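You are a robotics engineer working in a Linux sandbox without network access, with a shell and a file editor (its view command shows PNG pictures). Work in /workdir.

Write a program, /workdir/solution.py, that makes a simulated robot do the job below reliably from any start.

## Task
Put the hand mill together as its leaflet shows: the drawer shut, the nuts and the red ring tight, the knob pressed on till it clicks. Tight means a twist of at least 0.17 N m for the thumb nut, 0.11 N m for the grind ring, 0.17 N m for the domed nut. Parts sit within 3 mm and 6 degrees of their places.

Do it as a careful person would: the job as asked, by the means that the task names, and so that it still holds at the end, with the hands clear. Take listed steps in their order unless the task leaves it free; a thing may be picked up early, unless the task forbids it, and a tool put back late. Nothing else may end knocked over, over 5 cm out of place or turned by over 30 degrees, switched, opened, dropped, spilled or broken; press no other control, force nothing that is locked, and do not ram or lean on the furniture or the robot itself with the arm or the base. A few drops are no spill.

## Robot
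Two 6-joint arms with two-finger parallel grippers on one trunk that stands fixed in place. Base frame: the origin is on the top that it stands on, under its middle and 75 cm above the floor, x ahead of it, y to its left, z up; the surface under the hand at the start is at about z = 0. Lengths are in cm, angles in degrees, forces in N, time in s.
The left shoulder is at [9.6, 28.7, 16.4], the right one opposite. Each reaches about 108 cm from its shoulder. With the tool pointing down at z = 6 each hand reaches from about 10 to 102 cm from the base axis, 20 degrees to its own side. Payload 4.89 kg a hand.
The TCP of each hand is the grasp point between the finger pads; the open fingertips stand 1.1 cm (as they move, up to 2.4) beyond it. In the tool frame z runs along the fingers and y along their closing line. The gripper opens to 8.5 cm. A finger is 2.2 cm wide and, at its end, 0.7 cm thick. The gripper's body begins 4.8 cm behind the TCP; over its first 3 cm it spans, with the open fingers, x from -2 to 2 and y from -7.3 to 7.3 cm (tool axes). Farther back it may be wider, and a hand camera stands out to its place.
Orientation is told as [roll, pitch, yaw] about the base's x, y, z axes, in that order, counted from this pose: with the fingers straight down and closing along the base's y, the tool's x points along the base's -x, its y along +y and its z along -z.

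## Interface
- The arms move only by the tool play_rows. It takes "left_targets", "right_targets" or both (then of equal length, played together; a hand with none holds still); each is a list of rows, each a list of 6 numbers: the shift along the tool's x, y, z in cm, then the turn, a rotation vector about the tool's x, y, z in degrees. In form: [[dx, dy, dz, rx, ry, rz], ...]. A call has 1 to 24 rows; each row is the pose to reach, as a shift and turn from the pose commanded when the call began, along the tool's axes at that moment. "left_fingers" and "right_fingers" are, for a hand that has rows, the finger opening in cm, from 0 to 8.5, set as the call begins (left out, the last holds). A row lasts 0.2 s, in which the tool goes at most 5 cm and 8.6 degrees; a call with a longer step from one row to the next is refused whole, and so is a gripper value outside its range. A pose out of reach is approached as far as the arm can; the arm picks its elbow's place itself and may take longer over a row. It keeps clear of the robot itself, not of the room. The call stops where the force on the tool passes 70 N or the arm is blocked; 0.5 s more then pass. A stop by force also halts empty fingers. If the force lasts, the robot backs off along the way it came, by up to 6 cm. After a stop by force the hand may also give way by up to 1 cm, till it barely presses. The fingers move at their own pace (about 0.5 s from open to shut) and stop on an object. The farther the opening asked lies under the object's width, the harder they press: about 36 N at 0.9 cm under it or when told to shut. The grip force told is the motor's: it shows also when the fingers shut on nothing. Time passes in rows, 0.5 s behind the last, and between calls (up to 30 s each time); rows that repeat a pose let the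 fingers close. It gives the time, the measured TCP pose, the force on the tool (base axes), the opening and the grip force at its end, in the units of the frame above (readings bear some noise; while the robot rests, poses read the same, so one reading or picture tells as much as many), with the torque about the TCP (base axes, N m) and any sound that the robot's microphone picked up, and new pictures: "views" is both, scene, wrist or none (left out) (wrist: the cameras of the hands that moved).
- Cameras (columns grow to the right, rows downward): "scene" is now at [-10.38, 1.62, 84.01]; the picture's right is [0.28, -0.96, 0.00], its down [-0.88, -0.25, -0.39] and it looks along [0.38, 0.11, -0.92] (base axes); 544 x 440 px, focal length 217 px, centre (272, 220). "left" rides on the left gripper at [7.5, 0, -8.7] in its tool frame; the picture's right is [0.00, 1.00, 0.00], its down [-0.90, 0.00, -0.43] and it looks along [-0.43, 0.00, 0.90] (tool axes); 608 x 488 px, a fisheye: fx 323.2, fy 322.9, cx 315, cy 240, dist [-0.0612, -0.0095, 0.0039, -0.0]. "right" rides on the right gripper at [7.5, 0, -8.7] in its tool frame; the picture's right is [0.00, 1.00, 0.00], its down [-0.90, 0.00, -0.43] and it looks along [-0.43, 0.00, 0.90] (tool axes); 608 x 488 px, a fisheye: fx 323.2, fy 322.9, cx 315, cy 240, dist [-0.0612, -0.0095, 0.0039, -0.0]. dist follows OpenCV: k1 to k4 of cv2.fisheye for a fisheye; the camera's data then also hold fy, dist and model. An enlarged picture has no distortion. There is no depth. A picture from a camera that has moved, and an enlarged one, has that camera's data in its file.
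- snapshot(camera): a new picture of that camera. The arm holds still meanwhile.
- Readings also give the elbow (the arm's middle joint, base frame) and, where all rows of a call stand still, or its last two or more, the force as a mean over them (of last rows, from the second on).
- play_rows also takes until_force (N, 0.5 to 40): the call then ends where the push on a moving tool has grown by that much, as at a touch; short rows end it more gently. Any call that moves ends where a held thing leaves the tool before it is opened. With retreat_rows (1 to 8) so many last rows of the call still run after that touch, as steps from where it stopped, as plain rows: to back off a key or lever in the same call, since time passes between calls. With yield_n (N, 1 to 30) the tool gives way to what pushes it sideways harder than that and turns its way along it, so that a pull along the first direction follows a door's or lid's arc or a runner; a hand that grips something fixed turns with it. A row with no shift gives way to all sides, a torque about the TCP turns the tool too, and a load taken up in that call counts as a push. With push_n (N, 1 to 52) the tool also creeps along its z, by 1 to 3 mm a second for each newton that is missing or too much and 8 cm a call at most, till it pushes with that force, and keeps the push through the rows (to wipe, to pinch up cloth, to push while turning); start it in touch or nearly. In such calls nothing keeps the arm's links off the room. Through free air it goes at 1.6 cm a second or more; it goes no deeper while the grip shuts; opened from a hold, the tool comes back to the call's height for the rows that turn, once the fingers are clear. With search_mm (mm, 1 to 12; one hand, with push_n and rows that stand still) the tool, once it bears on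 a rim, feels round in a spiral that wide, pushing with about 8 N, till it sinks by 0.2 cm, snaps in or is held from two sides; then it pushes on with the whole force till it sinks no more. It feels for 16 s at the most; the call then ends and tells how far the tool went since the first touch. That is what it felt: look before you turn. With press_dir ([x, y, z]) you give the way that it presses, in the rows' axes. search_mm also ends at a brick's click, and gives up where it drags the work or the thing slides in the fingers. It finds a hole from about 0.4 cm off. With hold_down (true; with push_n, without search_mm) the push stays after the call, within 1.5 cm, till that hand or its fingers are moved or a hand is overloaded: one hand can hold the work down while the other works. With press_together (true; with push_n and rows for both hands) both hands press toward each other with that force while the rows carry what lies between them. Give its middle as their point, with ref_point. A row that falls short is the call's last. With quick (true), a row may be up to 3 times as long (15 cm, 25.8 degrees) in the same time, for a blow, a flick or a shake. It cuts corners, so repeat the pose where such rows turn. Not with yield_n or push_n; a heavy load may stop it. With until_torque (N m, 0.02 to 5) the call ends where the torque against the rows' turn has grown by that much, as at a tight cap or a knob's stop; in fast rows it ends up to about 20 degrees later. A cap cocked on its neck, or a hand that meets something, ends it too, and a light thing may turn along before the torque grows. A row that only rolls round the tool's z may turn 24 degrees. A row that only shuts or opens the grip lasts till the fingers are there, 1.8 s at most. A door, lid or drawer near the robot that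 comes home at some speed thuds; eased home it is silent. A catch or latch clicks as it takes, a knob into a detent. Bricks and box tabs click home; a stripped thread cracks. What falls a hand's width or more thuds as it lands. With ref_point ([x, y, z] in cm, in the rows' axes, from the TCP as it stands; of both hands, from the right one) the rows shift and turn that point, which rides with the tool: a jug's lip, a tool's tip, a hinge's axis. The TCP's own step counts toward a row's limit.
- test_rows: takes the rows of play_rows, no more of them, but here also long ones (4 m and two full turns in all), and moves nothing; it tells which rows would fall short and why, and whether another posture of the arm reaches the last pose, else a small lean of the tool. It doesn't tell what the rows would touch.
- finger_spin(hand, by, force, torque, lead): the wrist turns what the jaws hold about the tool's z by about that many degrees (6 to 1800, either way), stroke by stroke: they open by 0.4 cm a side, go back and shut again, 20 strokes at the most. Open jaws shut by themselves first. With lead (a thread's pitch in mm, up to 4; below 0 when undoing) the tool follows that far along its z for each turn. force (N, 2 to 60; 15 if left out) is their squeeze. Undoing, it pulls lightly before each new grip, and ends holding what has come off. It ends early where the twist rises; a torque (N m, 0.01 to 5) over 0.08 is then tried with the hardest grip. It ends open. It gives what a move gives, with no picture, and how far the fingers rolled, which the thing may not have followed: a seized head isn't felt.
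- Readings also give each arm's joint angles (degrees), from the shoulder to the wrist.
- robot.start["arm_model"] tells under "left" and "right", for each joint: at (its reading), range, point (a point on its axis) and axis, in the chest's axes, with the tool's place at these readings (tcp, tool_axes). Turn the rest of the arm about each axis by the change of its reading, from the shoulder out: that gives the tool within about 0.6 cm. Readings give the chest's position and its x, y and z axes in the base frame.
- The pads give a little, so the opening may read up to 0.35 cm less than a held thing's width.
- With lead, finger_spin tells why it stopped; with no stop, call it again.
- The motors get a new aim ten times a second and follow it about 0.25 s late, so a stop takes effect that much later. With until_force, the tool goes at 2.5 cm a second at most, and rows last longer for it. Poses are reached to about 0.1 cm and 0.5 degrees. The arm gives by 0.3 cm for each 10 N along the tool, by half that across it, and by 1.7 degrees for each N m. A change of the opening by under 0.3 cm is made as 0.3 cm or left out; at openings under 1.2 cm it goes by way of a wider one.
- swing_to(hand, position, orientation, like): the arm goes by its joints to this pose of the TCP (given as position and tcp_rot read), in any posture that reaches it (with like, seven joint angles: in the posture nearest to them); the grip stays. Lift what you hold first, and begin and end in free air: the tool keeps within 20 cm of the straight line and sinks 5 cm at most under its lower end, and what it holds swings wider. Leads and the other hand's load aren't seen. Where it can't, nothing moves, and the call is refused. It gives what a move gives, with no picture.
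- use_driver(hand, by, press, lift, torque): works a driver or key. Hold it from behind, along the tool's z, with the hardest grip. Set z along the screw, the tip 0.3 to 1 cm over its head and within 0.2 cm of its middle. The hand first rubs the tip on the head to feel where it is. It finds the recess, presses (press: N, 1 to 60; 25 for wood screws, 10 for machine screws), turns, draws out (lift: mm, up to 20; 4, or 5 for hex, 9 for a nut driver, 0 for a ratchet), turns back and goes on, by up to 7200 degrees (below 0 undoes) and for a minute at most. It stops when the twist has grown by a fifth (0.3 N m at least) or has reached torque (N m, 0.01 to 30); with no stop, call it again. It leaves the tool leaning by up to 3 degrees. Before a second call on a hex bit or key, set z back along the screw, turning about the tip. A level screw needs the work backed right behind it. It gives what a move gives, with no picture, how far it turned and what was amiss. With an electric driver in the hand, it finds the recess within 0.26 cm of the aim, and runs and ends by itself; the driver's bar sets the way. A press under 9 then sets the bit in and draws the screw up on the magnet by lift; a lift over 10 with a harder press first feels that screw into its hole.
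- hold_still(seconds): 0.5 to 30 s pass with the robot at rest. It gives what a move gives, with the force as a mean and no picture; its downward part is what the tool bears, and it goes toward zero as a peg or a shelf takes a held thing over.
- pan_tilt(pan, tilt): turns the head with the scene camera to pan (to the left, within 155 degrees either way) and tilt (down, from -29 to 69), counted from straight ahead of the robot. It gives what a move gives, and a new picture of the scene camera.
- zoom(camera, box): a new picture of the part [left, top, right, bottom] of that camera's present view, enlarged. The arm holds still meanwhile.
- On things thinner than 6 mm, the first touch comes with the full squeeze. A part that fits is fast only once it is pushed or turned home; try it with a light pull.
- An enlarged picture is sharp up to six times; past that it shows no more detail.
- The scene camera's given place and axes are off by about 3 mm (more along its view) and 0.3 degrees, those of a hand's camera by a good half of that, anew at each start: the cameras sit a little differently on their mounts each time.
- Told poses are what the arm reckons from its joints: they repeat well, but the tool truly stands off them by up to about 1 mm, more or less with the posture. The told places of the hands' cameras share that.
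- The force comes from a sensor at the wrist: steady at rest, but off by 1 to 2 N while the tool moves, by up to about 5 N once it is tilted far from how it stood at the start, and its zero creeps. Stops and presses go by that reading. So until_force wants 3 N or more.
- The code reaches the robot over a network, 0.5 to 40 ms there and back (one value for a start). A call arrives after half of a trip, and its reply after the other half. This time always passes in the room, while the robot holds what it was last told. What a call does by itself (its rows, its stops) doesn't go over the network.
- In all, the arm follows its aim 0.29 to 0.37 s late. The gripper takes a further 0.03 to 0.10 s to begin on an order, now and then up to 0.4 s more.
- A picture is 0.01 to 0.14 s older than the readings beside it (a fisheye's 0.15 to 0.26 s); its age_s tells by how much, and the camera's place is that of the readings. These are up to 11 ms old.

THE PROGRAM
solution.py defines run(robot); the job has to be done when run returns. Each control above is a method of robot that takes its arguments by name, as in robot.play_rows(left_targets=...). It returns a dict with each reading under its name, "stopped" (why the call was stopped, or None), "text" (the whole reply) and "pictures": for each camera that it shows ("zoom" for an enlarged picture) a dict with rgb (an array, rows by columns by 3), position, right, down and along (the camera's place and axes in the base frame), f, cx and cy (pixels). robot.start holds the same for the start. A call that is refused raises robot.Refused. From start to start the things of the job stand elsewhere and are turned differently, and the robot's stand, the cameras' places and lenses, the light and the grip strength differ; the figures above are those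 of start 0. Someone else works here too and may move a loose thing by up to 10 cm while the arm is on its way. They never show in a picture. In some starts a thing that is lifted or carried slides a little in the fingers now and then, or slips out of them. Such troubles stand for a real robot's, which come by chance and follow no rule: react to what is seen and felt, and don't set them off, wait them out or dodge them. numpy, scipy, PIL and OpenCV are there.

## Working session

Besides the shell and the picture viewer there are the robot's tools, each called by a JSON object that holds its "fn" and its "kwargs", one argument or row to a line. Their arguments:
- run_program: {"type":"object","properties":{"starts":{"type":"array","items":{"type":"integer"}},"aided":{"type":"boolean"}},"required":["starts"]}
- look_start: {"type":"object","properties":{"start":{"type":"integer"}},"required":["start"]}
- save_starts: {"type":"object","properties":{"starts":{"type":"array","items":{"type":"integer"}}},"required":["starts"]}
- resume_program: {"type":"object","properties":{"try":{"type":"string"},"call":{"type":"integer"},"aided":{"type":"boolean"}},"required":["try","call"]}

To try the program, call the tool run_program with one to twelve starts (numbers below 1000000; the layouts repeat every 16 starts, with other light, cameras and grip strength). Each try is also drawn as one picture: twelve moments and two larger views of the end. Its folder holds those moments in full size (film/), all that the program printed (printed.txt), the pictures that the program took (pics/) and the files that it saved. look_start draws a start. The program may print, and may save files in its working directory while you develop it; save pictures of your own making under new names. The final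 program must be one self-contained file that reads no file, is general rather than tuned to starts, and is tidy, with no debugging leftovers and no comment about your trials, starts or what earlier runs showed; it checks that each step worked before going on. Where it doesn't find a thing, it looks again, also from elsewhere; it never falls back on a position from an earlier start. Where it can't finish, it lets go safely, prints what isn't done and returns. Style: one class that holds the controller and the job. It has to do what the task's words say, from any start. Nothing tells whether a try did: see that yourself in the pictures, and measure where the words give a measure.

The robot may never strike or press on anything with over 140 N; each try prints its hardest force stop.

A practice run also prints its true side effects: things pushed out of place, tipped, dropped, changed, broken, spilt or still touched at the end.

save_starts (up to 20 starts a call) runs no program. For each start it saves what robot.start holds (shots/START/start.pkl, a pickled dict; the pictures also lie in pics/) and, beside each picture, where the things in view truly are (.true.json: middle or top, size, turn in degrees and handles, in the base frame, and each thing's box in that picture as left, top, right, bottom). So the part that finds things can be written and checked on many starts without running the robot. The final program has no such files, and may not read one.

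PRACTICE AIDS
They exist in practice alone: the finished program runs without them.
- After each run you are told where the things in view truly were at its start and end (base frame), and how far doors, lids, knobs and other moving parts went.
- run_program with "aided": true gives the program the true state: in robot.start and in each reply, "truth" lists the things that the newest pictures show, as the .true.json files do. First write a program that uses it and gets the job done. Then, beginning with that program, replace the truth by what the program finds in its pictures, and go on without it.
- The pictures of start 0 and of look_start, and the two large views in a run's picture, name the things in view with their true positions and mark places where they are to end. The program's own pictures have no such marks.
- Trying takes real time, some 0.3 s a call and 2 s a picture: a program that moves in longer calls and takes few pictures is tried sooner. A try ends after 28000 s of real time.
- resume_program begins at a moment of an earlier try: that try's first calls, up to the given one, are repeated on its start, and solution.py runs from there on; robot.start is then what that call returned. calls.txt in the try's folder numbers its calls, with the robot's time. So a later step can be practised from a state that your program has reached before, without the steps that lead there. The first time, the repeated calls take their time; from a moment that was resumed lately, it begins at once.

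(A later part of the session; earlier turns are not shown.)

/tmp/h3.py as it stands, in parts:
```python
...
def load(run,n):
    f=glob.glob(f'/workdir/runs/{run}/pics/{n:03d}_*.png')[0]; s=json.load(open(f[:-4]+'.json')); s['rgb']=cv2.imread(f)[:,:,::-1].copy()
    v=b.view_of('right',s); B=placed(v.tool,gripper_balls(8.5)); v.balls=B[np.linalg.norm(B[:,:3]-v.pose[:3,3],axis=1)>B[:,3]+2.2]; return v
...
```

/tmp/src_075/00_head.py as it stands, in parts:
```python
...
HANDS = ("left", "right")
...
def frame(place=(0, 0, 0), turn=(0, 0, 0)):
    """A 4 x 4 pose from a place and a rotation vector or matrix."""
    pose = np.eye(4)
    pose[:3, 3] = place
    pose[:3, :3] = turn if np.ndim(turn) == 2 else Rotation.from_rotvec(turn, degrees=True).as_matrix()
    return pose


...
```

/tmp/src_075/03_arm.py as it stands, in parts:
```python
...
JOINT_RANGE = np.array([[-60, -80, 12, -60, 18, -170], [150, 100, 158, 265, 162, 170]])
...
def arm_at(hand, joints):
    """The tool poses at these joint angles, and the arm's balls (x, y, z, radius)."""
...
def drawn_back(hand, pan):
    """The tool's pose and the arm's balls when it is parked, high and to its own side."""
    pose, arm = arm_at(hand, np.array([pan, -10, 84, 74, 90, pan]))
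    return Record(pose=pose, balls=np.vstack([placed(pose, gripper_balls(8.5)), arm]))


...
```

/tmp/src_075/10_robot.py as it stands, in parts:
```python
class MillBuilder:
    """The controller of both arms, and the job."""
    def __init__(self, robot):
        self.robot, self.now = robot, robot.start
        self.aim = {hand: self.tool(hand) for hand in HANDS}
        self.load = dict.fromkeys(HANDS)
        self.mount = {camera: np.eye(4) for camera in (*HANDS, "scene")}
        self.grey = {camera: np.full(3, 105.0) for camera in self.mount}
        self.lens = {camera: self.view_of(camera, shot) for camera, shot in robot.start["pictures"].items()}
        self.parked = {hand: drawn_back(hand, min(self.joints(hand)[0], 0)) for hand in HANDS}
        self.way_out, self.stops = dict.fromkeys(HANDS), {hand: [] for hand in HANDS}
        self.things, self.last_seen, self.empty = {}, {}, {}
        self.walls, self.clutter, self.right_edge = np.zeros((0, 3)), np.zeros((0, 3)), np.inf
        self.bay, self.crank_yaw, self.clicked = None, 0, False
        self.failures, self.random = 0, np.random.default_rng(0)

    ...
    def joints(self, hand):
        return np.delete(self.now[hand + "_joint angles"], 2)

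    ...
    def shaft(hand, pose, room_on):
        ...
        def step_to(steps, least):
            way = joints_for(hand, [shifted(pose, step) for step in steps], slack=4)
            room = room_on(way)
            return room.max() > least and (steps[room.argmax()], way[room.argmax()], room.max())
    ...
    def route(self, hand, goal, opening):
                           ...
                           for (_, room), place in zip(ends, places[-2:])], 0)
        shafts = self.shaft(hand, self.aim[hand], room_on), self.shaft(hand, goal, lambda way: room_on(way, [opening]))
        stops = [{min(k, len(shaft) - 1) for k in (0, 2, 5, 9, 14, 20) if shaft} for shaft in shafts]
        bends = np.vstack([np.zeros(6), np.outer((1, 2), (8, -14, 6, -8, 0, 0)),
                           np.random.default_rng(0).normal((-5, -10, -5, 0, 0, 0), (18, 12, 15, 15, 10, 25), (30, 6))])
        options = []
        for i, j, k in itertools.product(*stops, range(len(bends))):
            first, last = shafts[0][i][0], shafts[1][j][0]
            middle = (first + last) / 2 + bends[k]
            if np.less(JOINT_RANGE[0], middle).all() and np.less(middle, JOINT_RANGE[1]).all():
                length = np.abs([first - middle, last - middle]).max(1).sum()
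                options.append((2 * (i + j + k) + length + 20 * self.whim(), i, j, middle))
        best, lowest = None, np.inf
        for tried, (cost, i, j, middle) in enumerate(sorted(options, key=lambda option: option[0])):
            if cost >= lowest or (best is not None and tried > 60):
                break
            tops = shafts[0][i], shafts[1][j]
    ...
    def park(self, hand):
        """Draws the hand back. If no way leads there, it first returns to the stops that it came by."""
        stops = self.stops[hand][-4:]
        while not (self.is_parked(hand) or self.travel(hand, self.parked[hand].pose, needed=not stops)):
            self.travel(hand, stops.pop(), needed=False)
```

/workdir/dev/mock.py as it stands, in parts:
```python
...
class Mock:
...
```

```bash
cd /workdir; python - <<'E'
import pickle,glob,numpy as np,os
rows=[]
for p in sorted(glob.glob('shots/5*/start.pkl'),key=lambda p:int(p.split('/')[1])):
    n=int(p.split('/')[1])
    if n<5000: continue
    s=pickle.load(open(p,'rb'))
    rows.append((n,n%16,s['left_joint angles'],s['right_joint angles'],s['left_position'],s['right_position']))
for r in sorted(rows,key=lambda r:(r[1],r[0]))[:70]: print(r[0],r[1],np.round(r[2]).astype(int).tolist(),np.round(r[3]).astype(int).tolist(),np.round(r[4]).astype(int).tolist(),np.round(r[5]).astype(int).tolist())
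E
ls shots/210/pics; sed -n 1,60p dev/off.py
```

```text
5010 2 [-72, -9, 0, 94, 84, 90, -72] [42, 9, 0, 86, 94, 90, 42] [32, 78, 38] [39, 5, 31]
5026 2 [-48, -14, 0, 105, 91, 90, -48] [37, 17, 0, 78, 95, 90, 37] [42, 62, 33] [47, 6, 29]
5042 2 [-72, -9, 0, 106, 98, 90, -72] [43, 10, 0, 84, 94, 90, 43] [32, 78, 29] [38, 6, 31]
5058 2 [-47, -17, 0, 107, 90, 90, -47] [33, 12, 0, 86, 98, 90, 33] [41, 59, 33] [47, 1, 28]
5074 2 [-40, -6, 0, 106, 100, 90, -40] [40, 6, 0, 86, 92, 90, 40] [48, 61, 27] [39, 3, 33]
5090 2 [-32, 2, 0, 95, 96, 90, -32] [32, 12, 0, 84, 96, 90, 32] [56, 57, 31] [47, 0, 30]
5106 2 [-32, -3, 0, 99, 96, 90, -31] [39, 6, 0, 87, 93, 90, 39] [53, 55, 31] [39, 2, 33]
5122 2 [-44, -30, 0, 110, 80, 90, -44] [41, 8, 0, 81, 89, 90, 41] [35, 52, 36] [39, 4, 35]
5017 9 [-30, -17, 0, 107, 90, 90, -30] [42, 9, 0, 86, 95, 90, 42] [45, 49, 33] [38, 5, 31]
5033 9 [-43, -16, 0, 106, 90, 90, -43] [33, 12, 0, 85, 97, 90, 33] [42, 58, 33] [47, 1, 29]
5049 9 [-38, -17, 0, 114, 97, 90, -38] [29, 22, 0, 70, 92, 90, 29] [43, 54, 28] [56, 2, 31]
5065 9 [-44, -5, 0, 101, 96, 90, -44] [28, 20, 0, 70, 90, 90, 28] [48, 64, 31] [56, 0, 32]
5081 9 [-29, -15, 0, 103, 88, 90, -29] [30, 23, 0, 69, 92, 90, 30] [46, 49, 35] [56, 2, 30]
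5020 12 [-2, -44, 0, 126, 82, 90, -1] [38, 4, 0, 87, 90, 90, 38] [26, 29, 28] [39, 0, 34]
5036 12 [-1, -40, 0, 111, 70, 90, -1] [33, 12, 0, 84, 96, 90, 33] [26, 29, 38] [47, 1, 30]
5021 13 [-27, -6, 0, 103, 96, 90, -27] [36, 2, 0, 86, 88, 90, 36] [52, 50, 30] [39, -2, 36]
5037 13 [-38, -24, 0, 112, 88, 90, -38] [42, 9, 0, 78, 88, 90, 42] [40, 51, 33] [38, 6, 36]
5053 13 [-35, 0, 0, 95, 95, 90, -35] [35, 14, 0, 78, 92, 90, 35] [54, 59, 31] [47, 3, 32]
5069 13 [-31, -5, 0, 98, 93, 90, -31] [42, 8, 0, 84, 92, 90, 42] [52, 54, 32] [39, 5, 33]
5085 13 [-24, -22, 0, 109, 87, 90, -24] [41, 8, 0, 84, 92, 90, 41] [42, 43, 34] [39, 4, 33]
000_left.json
000_left.png
000_left.true.json
000_right.json
000_right.png
000_right.true.json
000_scene.json
000_scene.png
000_scene.true.json
"""offline access to the program's code"""
import glob,sys; sys.path.insert(0,'/workdir/dev')
exec("".join(open(f).read() for f in sorted(glob.glob('/workdir/src/[0-8]*.py')))+open('/workdir/dev/tail.py').read())
from sheet import sheet
def blank(cls=None):
    b=object.__new__(cls or Dev); b.things={}; b.load=dict.fromkeys(HANDS); b.walls=np.zeros((0,3)); b.clutter=np.zeros((0,3)); b.mount={c:np.eye(4) for c in (*HANDS,'scene')}; b.now={"time_s":0}; b.failures=0; b.random=np.random.default_rng(0); return b
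b=blank()
def drawn(view,items,gain=1.25,r=18):
    im=(255*np.clip(view.rgb/255*gain,0,1)**.8).astype(np.uint8)
    for form,pose in items:
        for u,v in project(view,b.outline(form,pose,view)[0])-.5: cv2.circle(im,(int(u*16),int(v*16)),r,(0,255,0),-1,cv2.LINE_AA,4)
    return im
def mocked(path,start):
    from mock import Mock
    m=Mock(globals(),start); b=Dev(m); d=pickle.load(open('/workdir/runs/'+path,'rb'))
    for h in HANDS: m.put(h,d['aim'][h])
    b.now=m.reply(); b.restore(path); b.keep=b.trace=b.save=lambda *a,**k:None
    return b,m
```

View /workdir/shots/210/pics/000_scene.png

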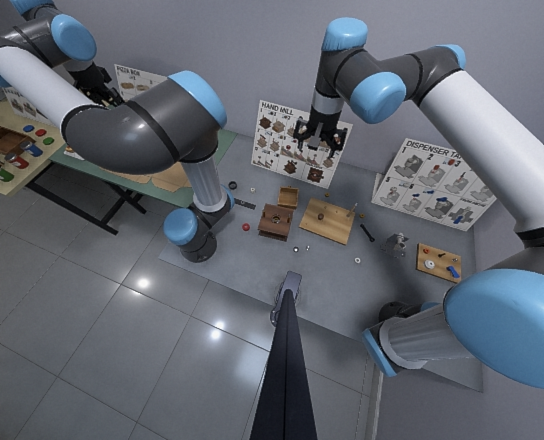

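```bash
cd /workdir; python - <<'E'
import sys; sys.path.insert(0,'dev')
p='src/10_robot.py'; s=open(p).read()
def sub(a,b):
    global s
    assert s.count(a)==1,a
    s=s.replace(a,b)
sub("drawn_back(hand, min(self.joints(hand)[0], 0))","drawn_back(hand, np.clip(self.joints(hand)[0], -50, 0))")
sub("for step in steps], slack=4)","for step in steps], slack=np.array([90, 4, 4, 4, 4, 4]))")
sub("middle = (first + last) / 2 + bends[k]","middle = np.clip((first + last) / 2, *JOINT_RANGE) + bends[k]")
open(p,'w').write(s)
E
cat dev/mock.py | head -60; cat dev/e8.py; cat dev/final.py
```

```text
"""kinematic stand-in for the robot, for planning tests"""
import pickle, numpy as np
from scipy.spatial.transform import Rotation
class Mock:
    class Refused(Exception): pass
    def __init__(s, ns, start=0):
        s.ns = ns; s.start = pickle.load(open(f"/workdir/shots/{start % 16}/start.pkl", "rb")); s.now = dict(s.start); s.now.pop("pictures")
        s.pose = {h: ns["frame"](s.now[h + "_position"], Rotation.from_euler("xyz", s.now[h + "_tcp_rot"], degrees=True).as_matrix() * [-1, 1, -1]) for h in ("left", "right")}
        s.width = {h: 0 for h in s.pose}; s.log = []
    def put(s, h, P):
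        s.pose[h] = P; j = s.ns["joints_for"](h, [P])[0]
        s.now[h + "_position"] = P[:3, 3].round(2); s.now[h + "_tcp_rot"] = Rotation.from_matrix(P[:3, :3] * [-1, 1, -1]).as_euler("xyz", degrees=True).round(2)
        if np.isfinite(j).all(): s.now[h + "_joint angles"] = np.insert(j, 2, 0)
        else: print("   MOCK: out of joint range", h, P[:3, 3])
    def reply(s, **k): return {**s.now, "stopped": None, "text": "", **k}
    def play_rows(s, **a):
        for h in s.pose:
            rows = a.get(h + "_targets")
            if rows:
                assert 1 <= len(rows) <= 24
                P0 = prev = s.pose[h]
                for r in rows:
                    P = P0 @ s.ns["frame"](r[:3], r[3:]); d, t = s.ns["gap"](prev, P)
                    assert d <= 5 and (t <= 8.6 or t <= 24 and d < 1e-4), (d, t)
                    prev = P; s.log.append((h, P, s.now[h + "_opening"]))
                s.put(h, P); s.now["time_s"] += .5 + .2 * len(rows)
                if a.get(h + "_fingers") is not None: s.now[h + "_opening"] = max(a[h + "_fingers"], s.width[h])
        return s.reply()
    def hold_still(s, seconds): s.now["time_s"] += seconds + .5; return s.reply()
    def shot(s, camera):
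        p = dict(s.start["pictures"][camera])
        if camera != "scene":
            P = s.pose[camera] @ s.ns["HAND_CAMERA"]; p.update(right=P[:3, 0], down=P[:3, 1], along=P[:3, 2], position=P[:3, 3])
        return p
    def snapshot(s, camera): return s.reply(pictures={camera: s.shot(camera)})
    def zoom(s, camera, box): return s.reply(pictures={"zoom": s.shot(camera)})
    def pan_tilt(s, pan, tilt): return s.snapshot("scene")
def run(robot): logged(Dev(robot))
"""builds the final solution.py"""
import glob,re,ast
text="".join(open(f).read() for f in sorted(glob.glob('/workdir/src/[0-8]*.py')))
rows=[r for r in text.splitlines() if not re.search(r"self\.(trace|say|brief|judge|keep|skip)\(|# dev$",r)]
text="\n".join(rows).rstrip()+"\n\n\ndef run(robot):\n    MillBuilder(robot).build()\n"
ast.parse(text)
open('/workdir/solution.py','w').write(text)
print(len(text.splitlines()),"lines; longest",max(map(len,text.splitlines())), "over 120:",sum(len(r)>120 for r in text.splitlines()))
```

```bash
cd /workdir; cat > /tmp/t1.py <<'E'
exec(open('/workdir/dev/off.py').read())
from mock import Mock
import time
for n in (210,5010,5042,5026,1004,1052,5020,'x100','x130'):
    m=Mock(globals(),0)
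    m.start=pickle.load(open(f'/workdir/shots/{210 if isinstance(n,str) else n}/start.pkl','rb'))
    if isinstance(n,str):
        j=np.array([-float(n[1:]),-10,96,86,90,-float(n[1:])]); P=arm_at('left',j)[0]
        m.start['left_position']=P[:3,3].round(2); m.start['left_joint angles']=np.insert(j,2,0)
    m.now=dict(m.start); m.now.pop('pictures')
    m.pose={h:frame(m.now[h+'_position'],Rotation.from_euler('xyz',m.now[h+'_tcp_rot'],degrees=True).as_matrix()*[-1,1,-1]) for h in HANDS}
    b=MillBuilder(m); t=time.time()
    try:
        for h in HANDS: b.park(h)
        L=np.array([P[:3,3] for h,P,_ in m.log if h=='left'])
        print(n,'ok',len(L),'zmin',L[:,2].min().round(1),'end',L[-1].round(1),round(time.time()-t,1))
    except Exception as e: print(n,'FAIL',e)
E
python /tmp/t1.py 2>&1 | tail -20
```

```text
210 ok 11 zmin 37.6 end [42.2 64.3 44.9] 0.1
5010 ok 11 zmin 39.0 end [42.2 64.3 44.9] 0.2
5042 ok 11 zmin 30.5 end [42.2 64.3 44.9] 0.1
5026 ok 6 zmin 34.9 end [42.9 63.  44.9] 0.1
1004 ok 10 zmin 34.8 end [48.  35.6 44.9] 0.1
1052 ok 10 zmin 34.9 end [47.5 33.1 44.9] 0.1
5020 ok 11 zmin 31.2 end [46.6 29.7 44.9] 0.1
x100 ok 14 zmin 37.6 end [42.2 64.3 44.9] 0.3
x130 ok 28 zmin 37.6 end [42.2 64.3 44.9] 0.2
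```

```bash
cd /workdir; python dev/final.py; python -m pyflakes solution.py 2>&1 | head; rm -rf /tmp/src_076; cp -r src /tmp/src_076; cp solution.py /tmp/final_076.py; df -h . | tail -1
```

```text
2334 lines; longest 120 over 120: 0
python3.13: No module named pyflakes
/dev/vda        252G   53G   29G  65% /
```

{"fn": "run_program", "kwargs": {
  "starts": [5042,4004,4005,4006,4007,4008,4009,4010,4011,4012,4013,4014]
}}

```text
start 5042: the program ran to its end; ended at 1529 s after 674 calls; force stops 0; side effects: none; picture: runs/078_start5042/film.png
truly, at the start (base frame, cm): mill case middle [26.7, 14.5, 6.9], turned 97.0 degrees; grounds drawer middle [42.7, 14.1, 1.9], turned 103.0 degrees; mill spindle middle [42.8, -14.8, 6.8], turned -92.0 degrees; cone burr middle [40.3, 31.6, 0.9], turned 156.0 degrees; ring burr middle [39.5, 42.2, 0.9], turned -154.0 degrees; bean hopper middle [22.4, 48.8, 2.1], turned 51.0 degrees; bearing bridge middle [32.0, 33.2, 0.9], turned -89.0 degrees; mill spring middle [21.6, -2.0, 0.6], turned 30.0 degrees; spring collar middle [23.9, -23.0, 0.4], turned -23.0 degrees; mill crank middle [38.1, -24.8, 1.1], turned 46.0 degrees; thumb nut middle [50.9, -3.1, 0.7], turned -159.0 degrees; thumb nut middle [45.4, -21.0, 0.7], turned 7.0 degrees; grind ring middle [21.1, 26.7, 0.7], turned -76.0 degrees; domed nut middle [19.1, 2.4, 0.9], turned 80.0 degrees; crank knob middle [36.8, -3.2, 2.9], turned 59.0 degrees; pizza box right lid wing middle [27.8, 74.4, 0.2], turned to 0.0 degrees (shut 90.0, open 0.0)
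truly, at the end (base frame, cm): mill case middle [26.5, 14.4, 6.9], turned 93.0 degrees; grounds drawer middle [27.8, 14.6, 2.9], turned 95.0 degrees; mill spindle middle [26.5, 14.4, 11.8], turned 1.0 degrees; cone burr middle [26.5, 14.5, 7.5], turned -99.0 degrees; ring burr middle [26.5, 14.5, 7.5], turned -145.0 degrees; bean hopper middle [26.6, 14.5, 9.7], turned 0.0 degrees; bearing bridge middle [26.5, 14.4, 12.7], turned 93.0 degrees; mill spring middle [26.5, 14.4, 14.7], turned 36.0 degrees; spring collar middle [26.5, 14.4, 15.7], turned 21.0 degrees; mill crank middle [26.2, 18.1, 17.2], turned 94.0 degrees; thumb nut middle [26.2, 19.7, 13.3], turned -151.0 degrees; thumb nut middle [26.8, 9.2, 13.3], turned 30.0 degrees; grind ring middle [26.5, 14.4, 13.4], turned -69.0 degrees; domed nut middle [26.5, 14.4, 17.9], turned 135.0 degrees; crank knob middle [26.0, 22.0, 18.4], turned 139.0 degrees; dispenser tap leaflet middle [64.2, -45.0, 13.3], turned -90.0 degrees
truly, parts that move: pizza box right lid wing turns from 90 (shut) to 0 (open) degrees: 0 at the start, 0 to 0 on the way, 0 at the end; pizza box lid flap turns from 90 (shut) to 0 (open) degrees: 0 at the start, 0 to 0 on the way, 0 at the end
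The hand mill is put together.

start 4004: the program ran to its end; ended at 1515 s after 683 calls; force stops 0; side effects: none; picture: runs/078_start4004/film.png
truly, at the start (base frame, cm): mill case middle [44.3, 16.2, 6.9], turned -72.0 degrees; grounds drawer middle [23.8, 20.6, 1.9], turned 132.0 degrees; mill spindle middle [40.3, -14.5, 6.8], turned -90.0 degrees; cone burr middle [31.4, 5.8, 0.9], turned 167.0 degrees; ring burr middle [41.1, 29.0, 0.9], turned 159.0 degrees; bean hopper middle [30.5, 34.8, 2.1], turned 6.0 degrees; bearing bridge middle [41.2, 48.6, 0.9], turned -99.0 degrees; mill spring middle [50.1, 3.2, 0.6], turned -138.0 degrees; spring collar middle [22.1, -12.5, 0.4], turned 97.0 degrees; mill crank middle [45.9, -21.8, 1.1], turned -145.0 degrees; thumb nut middle [23.8, 5.0, 0.7], turned 103.0 degrees; thumb nut middle [46.3, -9.9, 0.7], turned 38.0 degrees; grind ring middle [19.6, -1.5, 0.7], turned -110.0 degrees; domed nut middle [38.5, 0.6, 2.3], turned -47.0 degrees; crank knob middle [23.2, -0.8, 1.3], turned 160.0 degrees; hand mill leaflet middle [63.8, 17.4, 13.3], turned -91.0 degrees
truly, at the end (base frame, cm): mill case middle [44.4, 16.2, 6.9], turned -73.0 degrees; grounds drawer middle [43.3, 15.9, 2.9], turned -73.0 degrees; mill spindle middle [44.4, 16.2, 11.8], turned 15.0 degrees; cone burr middle [44.4, 16.2, 7.5], turned -52.0 degrees; ring burr middle [44.4, 16.1, 7.5], turned 146.0 degrees; bean hopper middle [44.4, 16.1, 9.7], turned -29.0 degrees; bearing bridge middle [44.4, 16.3, 12.7], turned 107.0 degrees; mill spring middle [44.4, 16.2, 14.7], turned -143.0 degrees; spring collar middle [44.4, 16.2, 15.7], turned 134.0 degrees; mill crank middle [45.5, 12.7, 17.2], turned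 -74.0 degrees; thumb nut middle [46.0, 11.1, 13.3], turned 106.0 degrees; thumb nut middle [42.9, 21.3, 13.3], turned 31.0 degrees; grind ring middle [44.4, 16.3, 13.4], turned -97.0 degrees; domed nut middle [44.5, 16.2, 17.9], turned 11.0 degrees; crank knob middle [46.6, 9.0, 18.3], turned -88.0 degrees; dispenser tap leaflet middle [64.2, -45.0, 13.3], turned -90.0 degrees
truly, parts that move: pizza box lid flap turns from 90 (shut) to 0 (open) degrees: 0 at the start, 0 to 0 on the way, 0 at the end
trying again: the crank was missed
The hand mill is put together.

start 4005: the program ran to its end; ended at 1571 s after 727 calls; force stops 0; side effects: none; picture: runs/078_start4005/film.png
truly, at the start (base frame, cm): mill case middle [35.2, 12.7, 6.9], turned 23.0 degrees; grounds drawer middle [6.9, 21.2, 1.9], turned -166.0 degrees; mill spindle middle [40.3, -19.5, 6.8], turned -90.0 degrees; cone burr middle [32.1, 28.5, 0.9], turned -162.0 degrees; ring burr middle [48.8, 17.1, 0.9], turned 29.0 degrees; bean hopper middle [42.6, 43.1, 2.1], turned 85.0 degrees; bearing bridge middle [41.7, 32.0, 0.9], turned 162.0 degrees; mill spring middle [14.6, 6.5, 0.6], turned -156.0 degrees; spring collar middle [46.7, -2.8, 0.4], turned -52.0 degrees; mill crank middle [36.5, -29.3, 1.1], turned 175.0 degrees; thumb nut middle [21.3, 11.4, 0.7], turned 6.0 degrees; thumb nut middle [37.3, -9.1, 2.1], turned -175.0 degrees; grind ring middle [48.5, 2.5, 0.7], turned 177.0 degrees; domed nut middle [33.4, -24.6, 0.9], turned -23.0 degrees; crank knob middle [47.9, -10.3, 1.5], turned 123.0 degrees; hand mill leaflet middle [64.2, 13.0, 13.3], turned -90.0 degrees
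truly, at the end (base frame, cm): mill case middle [36.4, 9.3, 6.9], turned 156.0 degrees; grounds drawer middle [36.9, 10.5, 2.9], turned 156.0 degrees; mill spindle middle [36.4, 9.3, 11.8], turned -113.0 degrees; cone burr middle [36.4, 9.3, 7.5], turned 62.0 degrees; ring burr middle [36.4, 9.3, 7.5], turned -47.0 degrees; bean hopper middle [36.4, 9.3, 9.7], turned 63.0 degrees; bearing bridge middle [36.5, 9.3, 12.7], turned 157.0 degrees; mill spring middle [36.5, 9.3, 14.7], turned 176.0 degrees; spring collar middle [36.4, 9.3, 15.7], turned 2.0 degrees; mill crank middle [33.0, 10.8, 17.2], turned 157.0 degrees; thumb nut middle [31.6, 11.5, 13.3], turned -41.0 degrees; thumb nut middle [41.3, 7.2, 13.3], turned 120.0 degrees; grind ring middle [36.5, 9.3, 13.4], turned -161.0 degrees; domed nut middle [36.4, 9.4, 17.9], turned -25.0 degrees; crank knob middle [29.5, 12.3, 18.3], turned 112.0 degrees
truly, parts that move: pizza box lid flap turns from 90 (shut) to 0 (open) degrees: 0 at the start, 0 to 0 on the way, 0 at the end
trying again: the left hand did not arrive: stopped in row 5 (left hand): the held thing left the tool; the commanded pose is now the measured one
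The hand mill is put together.

start 4006: the program ran to its end; ended at 1383 s after 632 calls; force stops 0; side effects: none; picture: runs/078_start4006/film.png
truly, at the start (base frame, cm): mill case middle [35.0, 10.2, 6.9], turned -78.0 degrees; grounds drawer middle [26.9, 25.4, 1.9], turned 101.0 degrees; mill spindle middle [41.7, -19.2, 6.8], turned -91.0 degrees; cone burr middle [18.9, -2.9, 0.9], turned 145.0 degrees; ring burr middle [38.9, 25.1, 0.9], turned 79.0 degrees; bean hopper middle [24.1, 40.3, 2.1], turned 92.0 degrees; bearing bridge middle [46.2, 39.7, 0.9], turned -178.0 degrees; mill spring middle [20.3, 14.7, 0.6], turned 95.0 degrees; spring collar middle [51.5, -25.7, 0.4], turned -162.0 degrees; mill crank middle [48.6, 4.0, 1.1], turned -100.0 degrees; thumb nut middle [28.4, -21.5, 2.1], turned 102.0 degrees; thumb nut middle [23.7, -4.2, 0.7], turned -27.0 degrees; grind ring middle [50.7, -6.6, 0.7], turned 57.0 degrees; domed nut middle [41.1, -11.5, 2.3], turned 58.0 degrees; crank knob middle [22.1, -12.2, 1.5], turned 101.0 degrees; hand mill leaflet middle [64.2, 13.0, 13.3], turned -90.0 degrees
truly, at the end (base frame, cm): mill case middle [35.1, 10.1, 6.9], turned -80.0 degrees; grounds drawer middle [33.9, 9.9, 2.9], turned -80.0 degrees; mill spindle middle [35.1, 10.1, 11.8], turned -80.0 degrees; cone burr middle [35.1, 10.1, 7.5], turned 102.0 degrees; ring burr middle [35.1, 10.1, 7.5], turned 90.0 degrees; bean hopper middle [35.1, 10.1, 9.7], turned 53.0 degrees; bearing bridge middle [35.0, 10.2, 12.7], turned 100.0 degrees; mill spring middle [35.1, 10.2, 14.7], turned 68.0 degrees; spring collar middle [35.0, 10.2, 15.7], turned -111.0 degrees; mill crank middle [35.7, 6.5, 17.2], turned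 -79.0 degrees; thumb nut middle [36.0, 4.9, 13.3], turned 120.0 degrees; thumb nut middle [34.2, 15.4, 13.3], turned -103.0 degrees; grind ring middle [35.0, 10.2, 13.4], turned 15.0 degrees; domed nut middle [35.0, 10.1, 17.9], turned 42.0 degrees; crank knob middle [36.4, 2.7, 18.3], turned 84.0 degrees
truly, parts that move: pizza box lid flap turns from 90 (shut) to 0 (open) degrees: 0 at the start, 0 to 0 on the way, 0 at the end
The hand mill is put together.

start 4007: the program ran to its end; ended at 1840 s after 833 calls; force stops 0; side effects: none; picture: runs/078_start4007/film.png
truly, at the start (base frame, cm): mill case middle [26.9, 24.4, 6.9], turned 122.0 degrees; grounds drawer middle [44.4, 23.6, 1.9], turned -113.0 degrees; mill spindle middle [40.3, -19.5, 6.8], turned -90.0 degrees; cone burr middle [49.9, -15.4, 0.9], turned 40.0 degrees; ring burr middle [48.9, -1.5, 0.9], turned 115.0 degrees; bean hopper middle [33.7, 41.6, 2.1], turned 101.0 degrees; bearing bridge middle [49.3, 44.2, 0.9], turned 113.0 degrees; spring collar middle [48.6, -21.9, 0.4], turned -164.0 degrees; mill crank middle [20.0, -6.7, 1.1], turned -16.0 degrees; thumb nut middle [30.9, 0.4, 0.7], turned 103.0 degrees; thumb nut middle [42.9, 14.3, 0.7], turned 12.0 degrees; grind ring middle [33.5, 9.2, 0.7], turned 1.0 degrees; domed nut middle [20.1, 6.7, 0.9], turned -148.0 degrees; crank knob middle [29.4, -25.3, 1.5], turned 73.0 degrees; hand mill leaflet middle [64.2, 13.0, 13.3], turned -90.0 degrees; mill parts board middle [34.8, -11.5, 1.1], turned -90.0 degrees
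truly, at the end (base frame, cm): mill case middle [26.6, 24.2, 6.9], turned 121.0 degrees; grounds drawer middle [27.6, 24.9, 2.9], turned 121.0 degrees; mill spindle middle [26.6, 24.2, 11.8], turned 120.0 degrees; cone burr middle [26.6, 24.2, 7.5], turned 131.0 degrees; ring burr middle [26.6, 24.3, 7.5], turned 43.0 degrees; bean hopper middle [26.5, 24.3, 9.7], turned 71.0 degrees; bearing bridge middle [26.6, 24.2, 12.7], turned -59.0 degrees; mill spring middle [26.6, 24.2, 14.7], turned -121.0 degrees; spring collar middle [26.6, 24.2, 15.7], turned -112.0 degrees; mill crank middle [24.7, 27.4, 17.2], turned 121.0 degrees; thumb nut middle [23.9, 28.8, 13.3], turned 130.0 degrees; thumb nut middle [29.3, 19.7, 13.3], turned -36.0 degrees; grind ring middle [26.6, 24.2, 13.4], turned 21.0 degrees; domed nut middle [26.6, 24.2, 17.9], turned 30.0 degrees; crank knob middle [22.7, 30.7, 18.4], turned -89.0 degrees
truly, parts that move: pizza box lid flap turns from 90 (shut) to 0 (open) degrees: 0 at the start, 0 to 0 on the way, 0 at the end
trying again: the first nut did not come up
trying again: there is no way to bring the first nut to the mill
The hand mill is put together.

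start 4008: the program ran to its end; ended at 1540 s after 694 calls; force stops 0; side effects: none; picture: runs/078_start4008/film.png
truly, at the start (base frame, cm): mill case middle [35.4, 8.8, 6.9], turned 70.0 degrees; grounds drawer middle [19.3, 28.0, 1.9], turned 148.0 degrees; mill spindle middle [40.4, -22.7, 6.8], turned -94.0 degrees; cone burr middle [44.4, -25.8, 1.5], turned -144.0 degrees; ring burr middle [38.8, 29.1, 0.9], turned -43.0 degrees; bean hopper middle [32.3, 38.6, 2.1], turned 91.0 degrees; bearing bridge middle [33.9, 47.9, 0.9], turned 179.0 degrees; mill spring middle [17.6, -4.5, 0.6], turned -144.0 degrees; spring collar middle [47.8, -1.8, 0.4], turned 101.0 degrees; mill crank middle [19.5, 4.2, 1.1], turned 135.0 degrees; thumb nut middle [30.3, -28.6, 0.7], turned -158.0 degrees; thumb nut middle [47.8, 8.8, 0.7], turned 82.0 degrees; grind ring middle [45.6, 24.3, 0.7], turned -3.0 degrees; domed nut middle [30.4, -16.4, 2.3], turned 61.0 degrees; crank knob middle [25.4, -17.9, 1.5], turned 43.0 degrees; hand mill leaflet middle [64.3, 6.8, 13.3], turned -90.0 degrees
truly, at the end (base frame, cm): mill case middle [33.5, 9.7, 6.9], turned 110.0 degrees; grounds drawer middle [34.7, 10.1, 2.9], turned 110.0 degrees; mill spindle middle [33.5, 9.7, 11.8], turned 19.0 degrees; cone burr middle [33.5, 9.7, 7.5], turned 67.0 degrees; ring burr middle [33.5, 9.8, 7.5], turned -18.0 degrees; bean hopper middle [33.5, 9.8, 9.7], turned 59.0 degrees; bearing bridge middle [33.5, 9.7, 12.7], turned 110.0 degrees; mill spring middle [33.5, 9.7, 14.7], turned -116.0 degrees; spring collar middle [33.5, 9.7, 15.7], turned 125.0 degrees; mill crank middle [32.2, 13.2, 17.2], turned 110.0 degrees; thumb nut middle [31.7, 14.7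, 13.3], turned -133.0 degrees; thumb nut middle [35.3, 4.7, 13.3], turned 41.0 degrees; grind ring middle [33.5, 9.7, 13.4], turned -19.0 degrees; domed nut middle [33.5, 9.7, 17.9], turned 147.0 degrees; crank knob middle [30.9, 16.8, 18.3], turned 123.0 degrees
truly, parts that move: pizza box lid flap turns from 90 (shut) to 0 (open) degrees: 0 at the start, 0 to 0 on the way, 0 at the end
trying again: there is no room to push the drawer
The hand mill is put together.

start 4009: the program ran to its end; ended at 2382 s after 934 calls; force stops 0; side effects: none; picture: runs/078_start4009/film.png
truly, at the start (base frame, cm): mill case middle [31.6, 11.0, 6.9], turned -93.0 degrees; grounds drawer middle [26.6, 26.5, 1.9], turned -76.0 degrees; mill spindle middle [29.9, -19.9, 6.8], turned -78.0 degrees; cone burr middle [25.0, -5.8, 2.3], turned 72.0 degrees; ring burr middle [43.0, 16.1, 0.9], turned 87.0 degrees; bean hopper middle [46.2, 30.5, 2.1], turned -116.0 degrees; bearing bridge middle [24.4, 40.5, 0.9], turned -104.0 degrees; mill spring middle [39.4, -3.7, 0.6], turned 166.0 degrees; spring collar middle [45.2, 5.2, 0.4], turned 154.0 degrees; mill crank middle [20.8, 14.3, 1.1], turned -88.0 degrees; thumb nut middle [42.9, -24.9, 0.7], turned 103.0 degrees; thumb nut middle [17.8, -26.5, 0.7], turned 94.0 degrees; grind ring middle [50.2, 20.3, 0.7], turned -16.0 degrees; domed nut middle [45.3, -19.6, 0.9], turned -55.0 degrees; crank knob middle [15.4, -16.6, 2.9], turned -34.0 degrees; pizza box left lid wing middle [49.2, 69.4, 0.2], turned to 0.0 degrees (shut 90.0, open 0.0)
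truly, at the end (base frame, cm): mill case middle [31.8, 10.8, 6.9], turned -95.0 degrees; grounds drawer middle [30.6, 10.9, 2.9], turned -95.0 degrees; mill spindle middle [31.8, 10.8, 11.8], turned -68.0 degrees; cone burr middle [31.8, 10.9, 7.5], turned 25.0 degrees; ring burr middle [31.9, 10.9, 7.5], turned 129.0 degrees; bean hopper middle [31.9, 10.9, 9.7], turned -168.0 degrees; bearing bridge middle [31.8, 10.9, 12.7], turned -95.0 degrees; mill spring middle [39.4, -3.7, 0.6], turned 166.0 degrees; spring collar middle [45.2, 5.2, 0.4], turned 154.0 degrees; mill crank middle [47.2, -3.3, 1.1], turned -140.0 degrees; thumb nut middle [31.3, 5.5, 13.3], turned 98.0 degrees; thumb nut middle [67.8, -30.0, 1.0], turned 13.0 degrees; grind ring middle [50.2, 20.3, 0.7], turned -16.0 degrees; domed nut middle [45.3, -19.6, 0.9], turned -55.0 degrees; crank knob middle [15.9, -16.7, 2.9], turned -33.0 degrees
truly, parts that move: pizza box left lid wing turns from 90 (shut) to 0 (open) degrees: 0 at the start, 0 to 0 on the way, 0 at the end; pizza box lid flap turns from 90 (shut) to 0 (open) degrees: 0 at the start, 0 to 0 on the way, 0 at the end
trying again: the second nut did not come up
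trying again: the right hand did not arrive: stopped in row 8 (right hand): the held thing left the tool; the commanded pose is now the measured one
trying again: the second nut is nowhere to be seen
trying again: the second nut is nowhere to be seen
trying again: the second nut is nowhere to be seen
trying again: the second nut is nowhere to be seen
trying again: the second nut is nowhere to be seen
Stopped because the second nut is nowhere to be seen. Not done: screw the second nut tight; screw the ring tight; put the spring on; put the collar on; put the crank on; screw the domed nut tight; press the knob on; set the crank along the bridge; see that the drawer is shut.

start 4010: the program ran to its end; ended at 1543 s after 674 calls; force stops 0; side effects: none; picture: runs/078_start4010/film.png
truly, at the start (base frame, cm): mill case middle [37.8, 11.3, 6.9], turned -168.0 degrees; grounds drawer middle [20.0, 23.9, 1.9], turned -77.0 degrees; mill spindle middle [38.7, -21.9, 6.8], turned -95.0 degrees; cone burr middle [44.1, -9.4, 1.6], turned -146.0 degrees; ring burr middle [31.2, 46.1, 0.9], turned 126.0 degrees; bean hopper middle [21.5, 38.8, 2.1], turned 74.0 degrees; bearing bridge middle [40.4, 33.2, 0.9], turned -22.0 degrees; mill spring middle [39.3, -3.8, 2.0], turned -108.0 degrees; spring collar middle [15.0, -5.9, 0.4], turned -108.0 degrees; mill crank middle [19.8, 4.8, 1.1], turned -4.0 degrees; thumb nut middle [19.2, 9.9, 0.7], turned 176.0 degrees; thumb nut middle [46.1, -15.2, 0.7], turned -151.0 degrees; grind ring middle [50.9, 21.9, 0.7], turned -157.0 degrees; domed nut middle [51.0, -3.3, 0.9], turned 124.0 degrees; crank knob middle [21.7, -21.3, 1.3], turned -148.0 degrees; hand mill leaflet middle [64.2, 13.0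, 13.3], turned -90.0 degrees
truly, at the end (base frame, cm): mill case middle [37.7, 10.9, 6.9], turned -168.0 degrees; grounds drawer middle [37.6, 12.1, 2.9], turned -168.0 degrees; mill spindle middle [37.8, 10.9, 11.8], turned -79.0 degrees; cone burr middle [37.8, 10.9, 7.5], turned -178.0 degrees; ring burr middle [37.7, 10.9, 7.5], turned 67.0 degrees; bean hopper middle [37.8, 10.9, 9.7], turned 67.0 degrees; bearing bridge middle [37.8, 10.9, 12.7], turned 12.0 degrees; mill spring middle [37.8, 10.9, 14.7], turned -111.0 degrees; spring collar middle [37.8, 10.9, 15.7], turned -76.0 degrees; mill crank middle [34.1, 10.1, 17.2], turned -168.0 degrees; thumb nut middle [42.9, 11.9, 13.3], turned 133.0 degrees; thumb nut middle [32.5, 9.8, 13.3], turned -144.0 degrees; grind ring middle [37.8, 10.9, 13.4], turned -163.0 degrees; domed nut middle [37.7, 10.9, 17.9], turned 89.0 degrees; crank knob middle [30.3, 9.4, 18.3], turned 47.0 degrees
truly, parts that move: pizza box lid flap turns from 90 (shut) to 0 (open) degrees: 0 at the start, 0 to 0 on the way, 0 at the end
trying again: the drawer was missed
The hand mill is put together.

start 4011: the program ran to its end; ended at 1684 s after 740 calls; force stops 0; side effects: none; picture: runs/078_start4011/film.png
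truly, at the start (base frame, cm): mill case middle [14.4, 8.7, 6.9], turned 12.0 degrees; grounds drawer middle [-0.4, 14.5, 1.9], turned -175.0 degrees; mill spindle middle [30.3, -19.5, 6.8], turned -90.0 degrees; cone burr middle [26.1, 3.4, 0.9], turned -115.0 degrees; ring burr middle [30.1, 23.6, 0.9], turned 4.0 degrees; bean hopper middle [29.8, 13.8, 2.1], turned -119.0 degrees; bearing bridge middle [28.8, 33.7, 0.9], turned -22.0 degrees; mill spring middle [24.1, -29.5, 0.6], turned -132.0 degrees; spring collar middle [17.6, -11.2, 1.8], turned -64.0 degrees; mill crank middle [11.0, -13.2, 1.1], turned -107.0 degrees; thumb nut middle [42.0, -0.4, 0.7], turned 99.0 degrees; thumb nut middle [25.6, -17.8, 2.1], turned 8.0 degrees; grind ring middle [38.5, -11.7, 0.7], turned 27.0 degrees; domed nut middle [11.1, -4.2, 0.9], turned -149.0 degrees; crank knob middle [32.0, -25.5, 1.5], turned -156.0 degrees; hand mill leaflet middle [54.4, 9.4, 13.3], turned -90.0 degrees
truly, at the end (base frame, cm): mill case middle [33.9, 12.6, 6.9], turned -95.0 degrees; grounds drawer middle [32.7, 12.7, 2.9], turned -94.0 degrees; mill spindle middle [33.9, 12.6, 11.8], turned -5.0 degrees; cone burr middle [33.9, 12.6, 7.5], turned 2.0 degrees; ring burr middle [33.9, 12.5, 7.5], turned -128.0 degrees; bean hopper middle [33.9, 12.5, 9.7], turned 150.0 degrees; bearing bridge middle [34.0, 12.6, 12.7], turned 86.0 degrees; mill spring middle [34.0, 12.6, 14.7], turned -17.0 degrees; spring collar middle [33.9, 12.6, 15.7], turned -16.0 degrees; mill crank middle [33.7, 8.9, 17.2], turned -95.0 degrees; thumb nut middle [33.5, 7.3, 13.3], turned 81.0 degrees; thumb nut middle [34.3, 17.8, 13.3], turned 24.0 degrees; grind ring middle [34.0, 12.6, 13.4], turned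 66.0 degrees; domed nut middle [34.0, 12.5, 17.9], turned -54.0 degrees; crank knob middle [33.4, 5.0, 18.3], turned -81.0 degrees; hand mill leaflet middle [54.4, 9.4, 13.3], turned -90.0 degrees
truly, parts that move: pizza box lid flap turns from 90 (shut) to 0 (open) degrees: 0 at the start, 0 to 0 on the way, 0 at the end
The hand mill is put together.

start 4012: the program ran to its end; ended at 1663 s after 731 calls; force stops 0; side effects: none; picture: runs/078_start4012/film.png
truly, at the start (base frame, cm): mill case middle [21.1, 30.3, 6.9], turned 144.0 degrees; grounds drawer middle [26.0, 51.2, 1.9], turned 108.0 degrees; mill spindle middle [40.3, 0.5, 6.8], turned -90.0 degrees; cone burr middle [48.0, 41.1, 0.9], turned 31.0 degrees; ring burr middle [46.6, 53.1, 0.9], turned -75.0 degrees; bean hopper middle [11.1, 61.5, 2.1], turned -113.0 degrees; bearing bridge middle [39.9, 61.2, 0.9], turned 174.0 degrees; mill spring middle [38.9, 25.6, 0.6], turned -156.0 degrees; spring collar middle [41.9, 39.8, 0.4], turned -175.0 degrees; mill crank middle [47.7, 21.9, 1.1], turned -71.0 degrees; thumb nut middle [32.0, 14.6, 2.1], turned 31.0 degrees; thumb nut middle [21.0, 1.3, 0.7], turned -41.0 degrees; grind ring middle [45.4, -3.8, 0.7], turned -21.0 degrees; domed nut middle [31.7, -3.3, 1.1], turned 169.0 degrees; crank knob middle [24.9, -4.2, 1.5], turned -83.0 degrees; mill parts board middle [34.8, 8.5, 1.1], turned -90.0 degrees
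truly, at the end (base frame, cm): mill case middle [19.0, 13.0, 6.9], turned -90.0 degrees; grounds drawer middle [17.7, 13.0, 2.9], turned -89.0 degrees; mill spindle middle [19.0, 13.0, 11.8], turned -90.0 degrees; cone burr middle [19.0, 12.9, 7.5], turned 20.0 degrees; ring burr middle [19.0, 12.9, 7.5], turned -65.0 degrees; bean hopper middle [19.0, 13.0, 9.7], turned -164.0 degrees; bearing bridge middle [19.0, 13.0, 12.7], turned 90.0 degrees; mill spring middle [19.0, 13.1, 14.7], turned -146.0 degrees; spring collar middle [19.0, 13.0, 15.7], turned 132.0 degrees; mill crank middle [19.0, 9.3, 17.2], turned -90.0 degrees; thumb nut middle [19.0, 7.7, 13.3], turned 26.0 degrees; thumb nut middle [19.0, 18.3, 13.3], turned 150.0 degrees; grind ring middle [19.0, 13.0, 13.4], turned -18.0 degrees; domed nut middle [19.0, 13.0, 17.9], turned -143.0 degrees; crank knob middle [19.0, 5.4, 18.3], turned -89.0 degrees; hand mill leaflet middle [64.1, 33.9, 13.3], turned -90.0 degrees
truly, parts that move: pizza box lid flap turns from 90 (shut) to 0 (open) degrees: 0 at the start, 0 to 0 on the way, 0 at the end
trying again: the drawer was missed
trying again: the second nut did not come up
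The hand mill is put together.

start 4013: the program ran to its end; ended at 1541 s after 668 calls; force stops 0; side effects: none; picture: runs/078_start4013/film.png
truly, at the start (base frame, cm): mill case middle [36.7, 10.9, 6.9], turned 178.0 degrees; grounds drawer middle [16.2, 28.5, 1.9], turned 48.0 degrees; mill spindle middle [45.5, -20.9, 6.8], turned -79.0 degrees; cone burr middle [38.3, 26.3, 0.9], turned -123.0 degrees; ring burr middle [23.7, 40.6, 0.9], turned 49.0 degrees; bean hopper middle [15.0, 7.8, 2.1], turned -65.0 degrees; bearing bridge middle [37.8, 35.3, 0.9], turned 131.0 degrees; mill spring middle [47.9, 21.3, 0.6], turned 56.0 degrees; spring collar middle [21.4, -23.8, 0.4], turned 9.0 degrees; mill crank middle [18.6, -4.4, 1.1], turned -34.0 degrees; thumb nut middle [38.4, -29.4, 0.7], turned -99.0 degrees; thumb nut middle [47.9, 2.7, 0.7], turned 177.0 degrees; grind ring middle [50.2, 27.3, 0.7], turned 77.0 degrees; domed nut middle [35.0, -20.8, 2.3], turned -21.0 degrees; crank knob middle [19.0, -17.5, 1.5], turned -89.0 degrees; pizza box lid flap middle [38.5, 58.5, 0.2], turned to 0.0 degrees (shut 90.0, open 0.0)
truly, at the end (base frame, cm): mill case middle [36.7, 10.7, 6.9], turned 178.0 degrees; grounds drawer middle [36.7, 11.9, 2.9], turned 178.0 degrees; mill spindle middle [36.7, 10.7, 11.8], turned -92.0 degrees; cone burr middle [36.7, 10.6, 7.5], turned 151.0 degrees; ring burr middle [36.7, 10.6, 7.5], turned -25.0 degrees; bean hopper middle [36.6, 10.6, 9.7], turned -95.0 degrees; bearing bridge middle [36.8, 10.6, 12.7], turned -2.0 degrees; mill spring middle [36.7, 10.6, 14.7], turned 28.0 degrees; spring collar middle [36.7, 10.6, 15.7], turned 80.0 degrees; mill crank middle [33.0,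 10.8, 17.2], turned 178.0 degrees; thumb nut middle [31.4, 10.9, 13.3], turned -24.0 degrees; thumb nut middle [42.0, 10.5, 13.3], turned -179.0 degrees; grind ring middle [36.8, 10.6, 13.4], turned 50.0 degrees; domed nut middle [36.7, 10.7, 17.9], turned -36.0 degrees; crank knob middle [29.1, 10.9, 18.3], turned -101.0 degrees
truly, parts that move: pizza box lid flap turns from 90 (shut) to 0 (open) degrees: 0 at the start, 0 to 0 on the way, 0 at the end
trying again: the drawer was missed
The hand mill is put together.

start 4014: the program ran to its end; ended at 2103 s after 874 calls; force stops 0; side effects: none; picture: runs/078_start4014/film.png
truly, at the start (base frame, cm): mill case middle [38.6, 22.3, 6.9], turned -174.0 degrees; grounds drawer middle [21.9, 17.6, 1.9], turned -56.0 degrees; mill spindle middle [40.3, -14.5, 6.8], turned -90.0 degrees; cone burr middle [39.6, -5.9, 2.3], turned 29.0 degrees; ring burr middle [24.1, 36.1, 0.9], turned 147.0 degrees; bean hopper middle [26.5, 45.1, 2.1], turned 175.0 degrees; bearing bridge middle [50.6, 49.9, 0.9], turned 64.0 degrees; mill spring middle [53.9, -11.6, 0.6], turned -70.0 degrees; spring collar middle [48.4, 4.1, 0.4], turned 132.0 degrees; mill crank middle [24.9, -16.1, 1.1], turned 111.0 degrees; thumb nut middle [41.8, 5.7, 1.1], turned 0.0 degrees; thumb nut middle [32.3, -19.8, 0.7], turned -60.0 degrees; grind ring middle [19.9, -4.2, 0.7], turned -19.0 degrees; domed nut middle [21.9, -6.7, 0.9], turned 142.0 degrees; crank knob middle [45.4, -20.8, 1.5], turned -40.0 degrees; hand mill leaflet middle [63.2, 21.0, 13.3], turned -89.0 degrees
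truly, at the end (base frame, cm): mill case middle [38.4, 22.0, 6.9], turned -179.0 degrees; grounds drawer middle [38.4, 23.3, 2.9], turned -178.0 degrees; mill spindle middle [38.4, 22.0, 11.8], turned -89.0 degrees; cone burr middle [38.4, 22.0, 7.5], turned 40.0 degrees; ring burr middle [38.4, 22.0, 7.5], turned 89.0 degrees; bean hopper middle [38.4, 22.0, 9.7], turned 164.0 degrees; bearing bridge middle [38.5, 22.0, 12.7], turned 1.0 degrees; mill spring middle [38.4, 21.9, 14.7], turned -43.0 degrees; spring collar middle [38.4, 22.0, 15.7], turned 145.0 degrees; mill crank middle [34.7, 22.0, 17.2], turned -179.0 degrees; thumb nut middle [43.7, 22.2, 13.3], turned -108.0 degrees; thumb nut middle [33.1, 21.9, 13.3], turned 6.0 degrees; grind ring middle [38.5, 22.0, 13.4], turned 63.0 degrees; domed nut middle [38.4, 22.0, 17.9], turned 89.0 degrees; crank knob middle [30.8, 21.9, 18.3], turned -54.0 degrees; dispenser tap leaflet middle [64.2, -45.0, 13.3], turned -90.0 degrees
truly, parts that move: pizza box lid flap turns from 90 (shut) to 0 (open) degrees: 0 at the start, 0 to 0 on the way, 0 at the end
trying again: the left hand did not arrive: stopped in row 6 (left hand): the held thing left the tool; the commanded pose is now the measured one
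trying again: there is no way to take the crank
trying again: there is no way to take the crank
trying again: there is no way to take the crank
The hand mill is put together.
```

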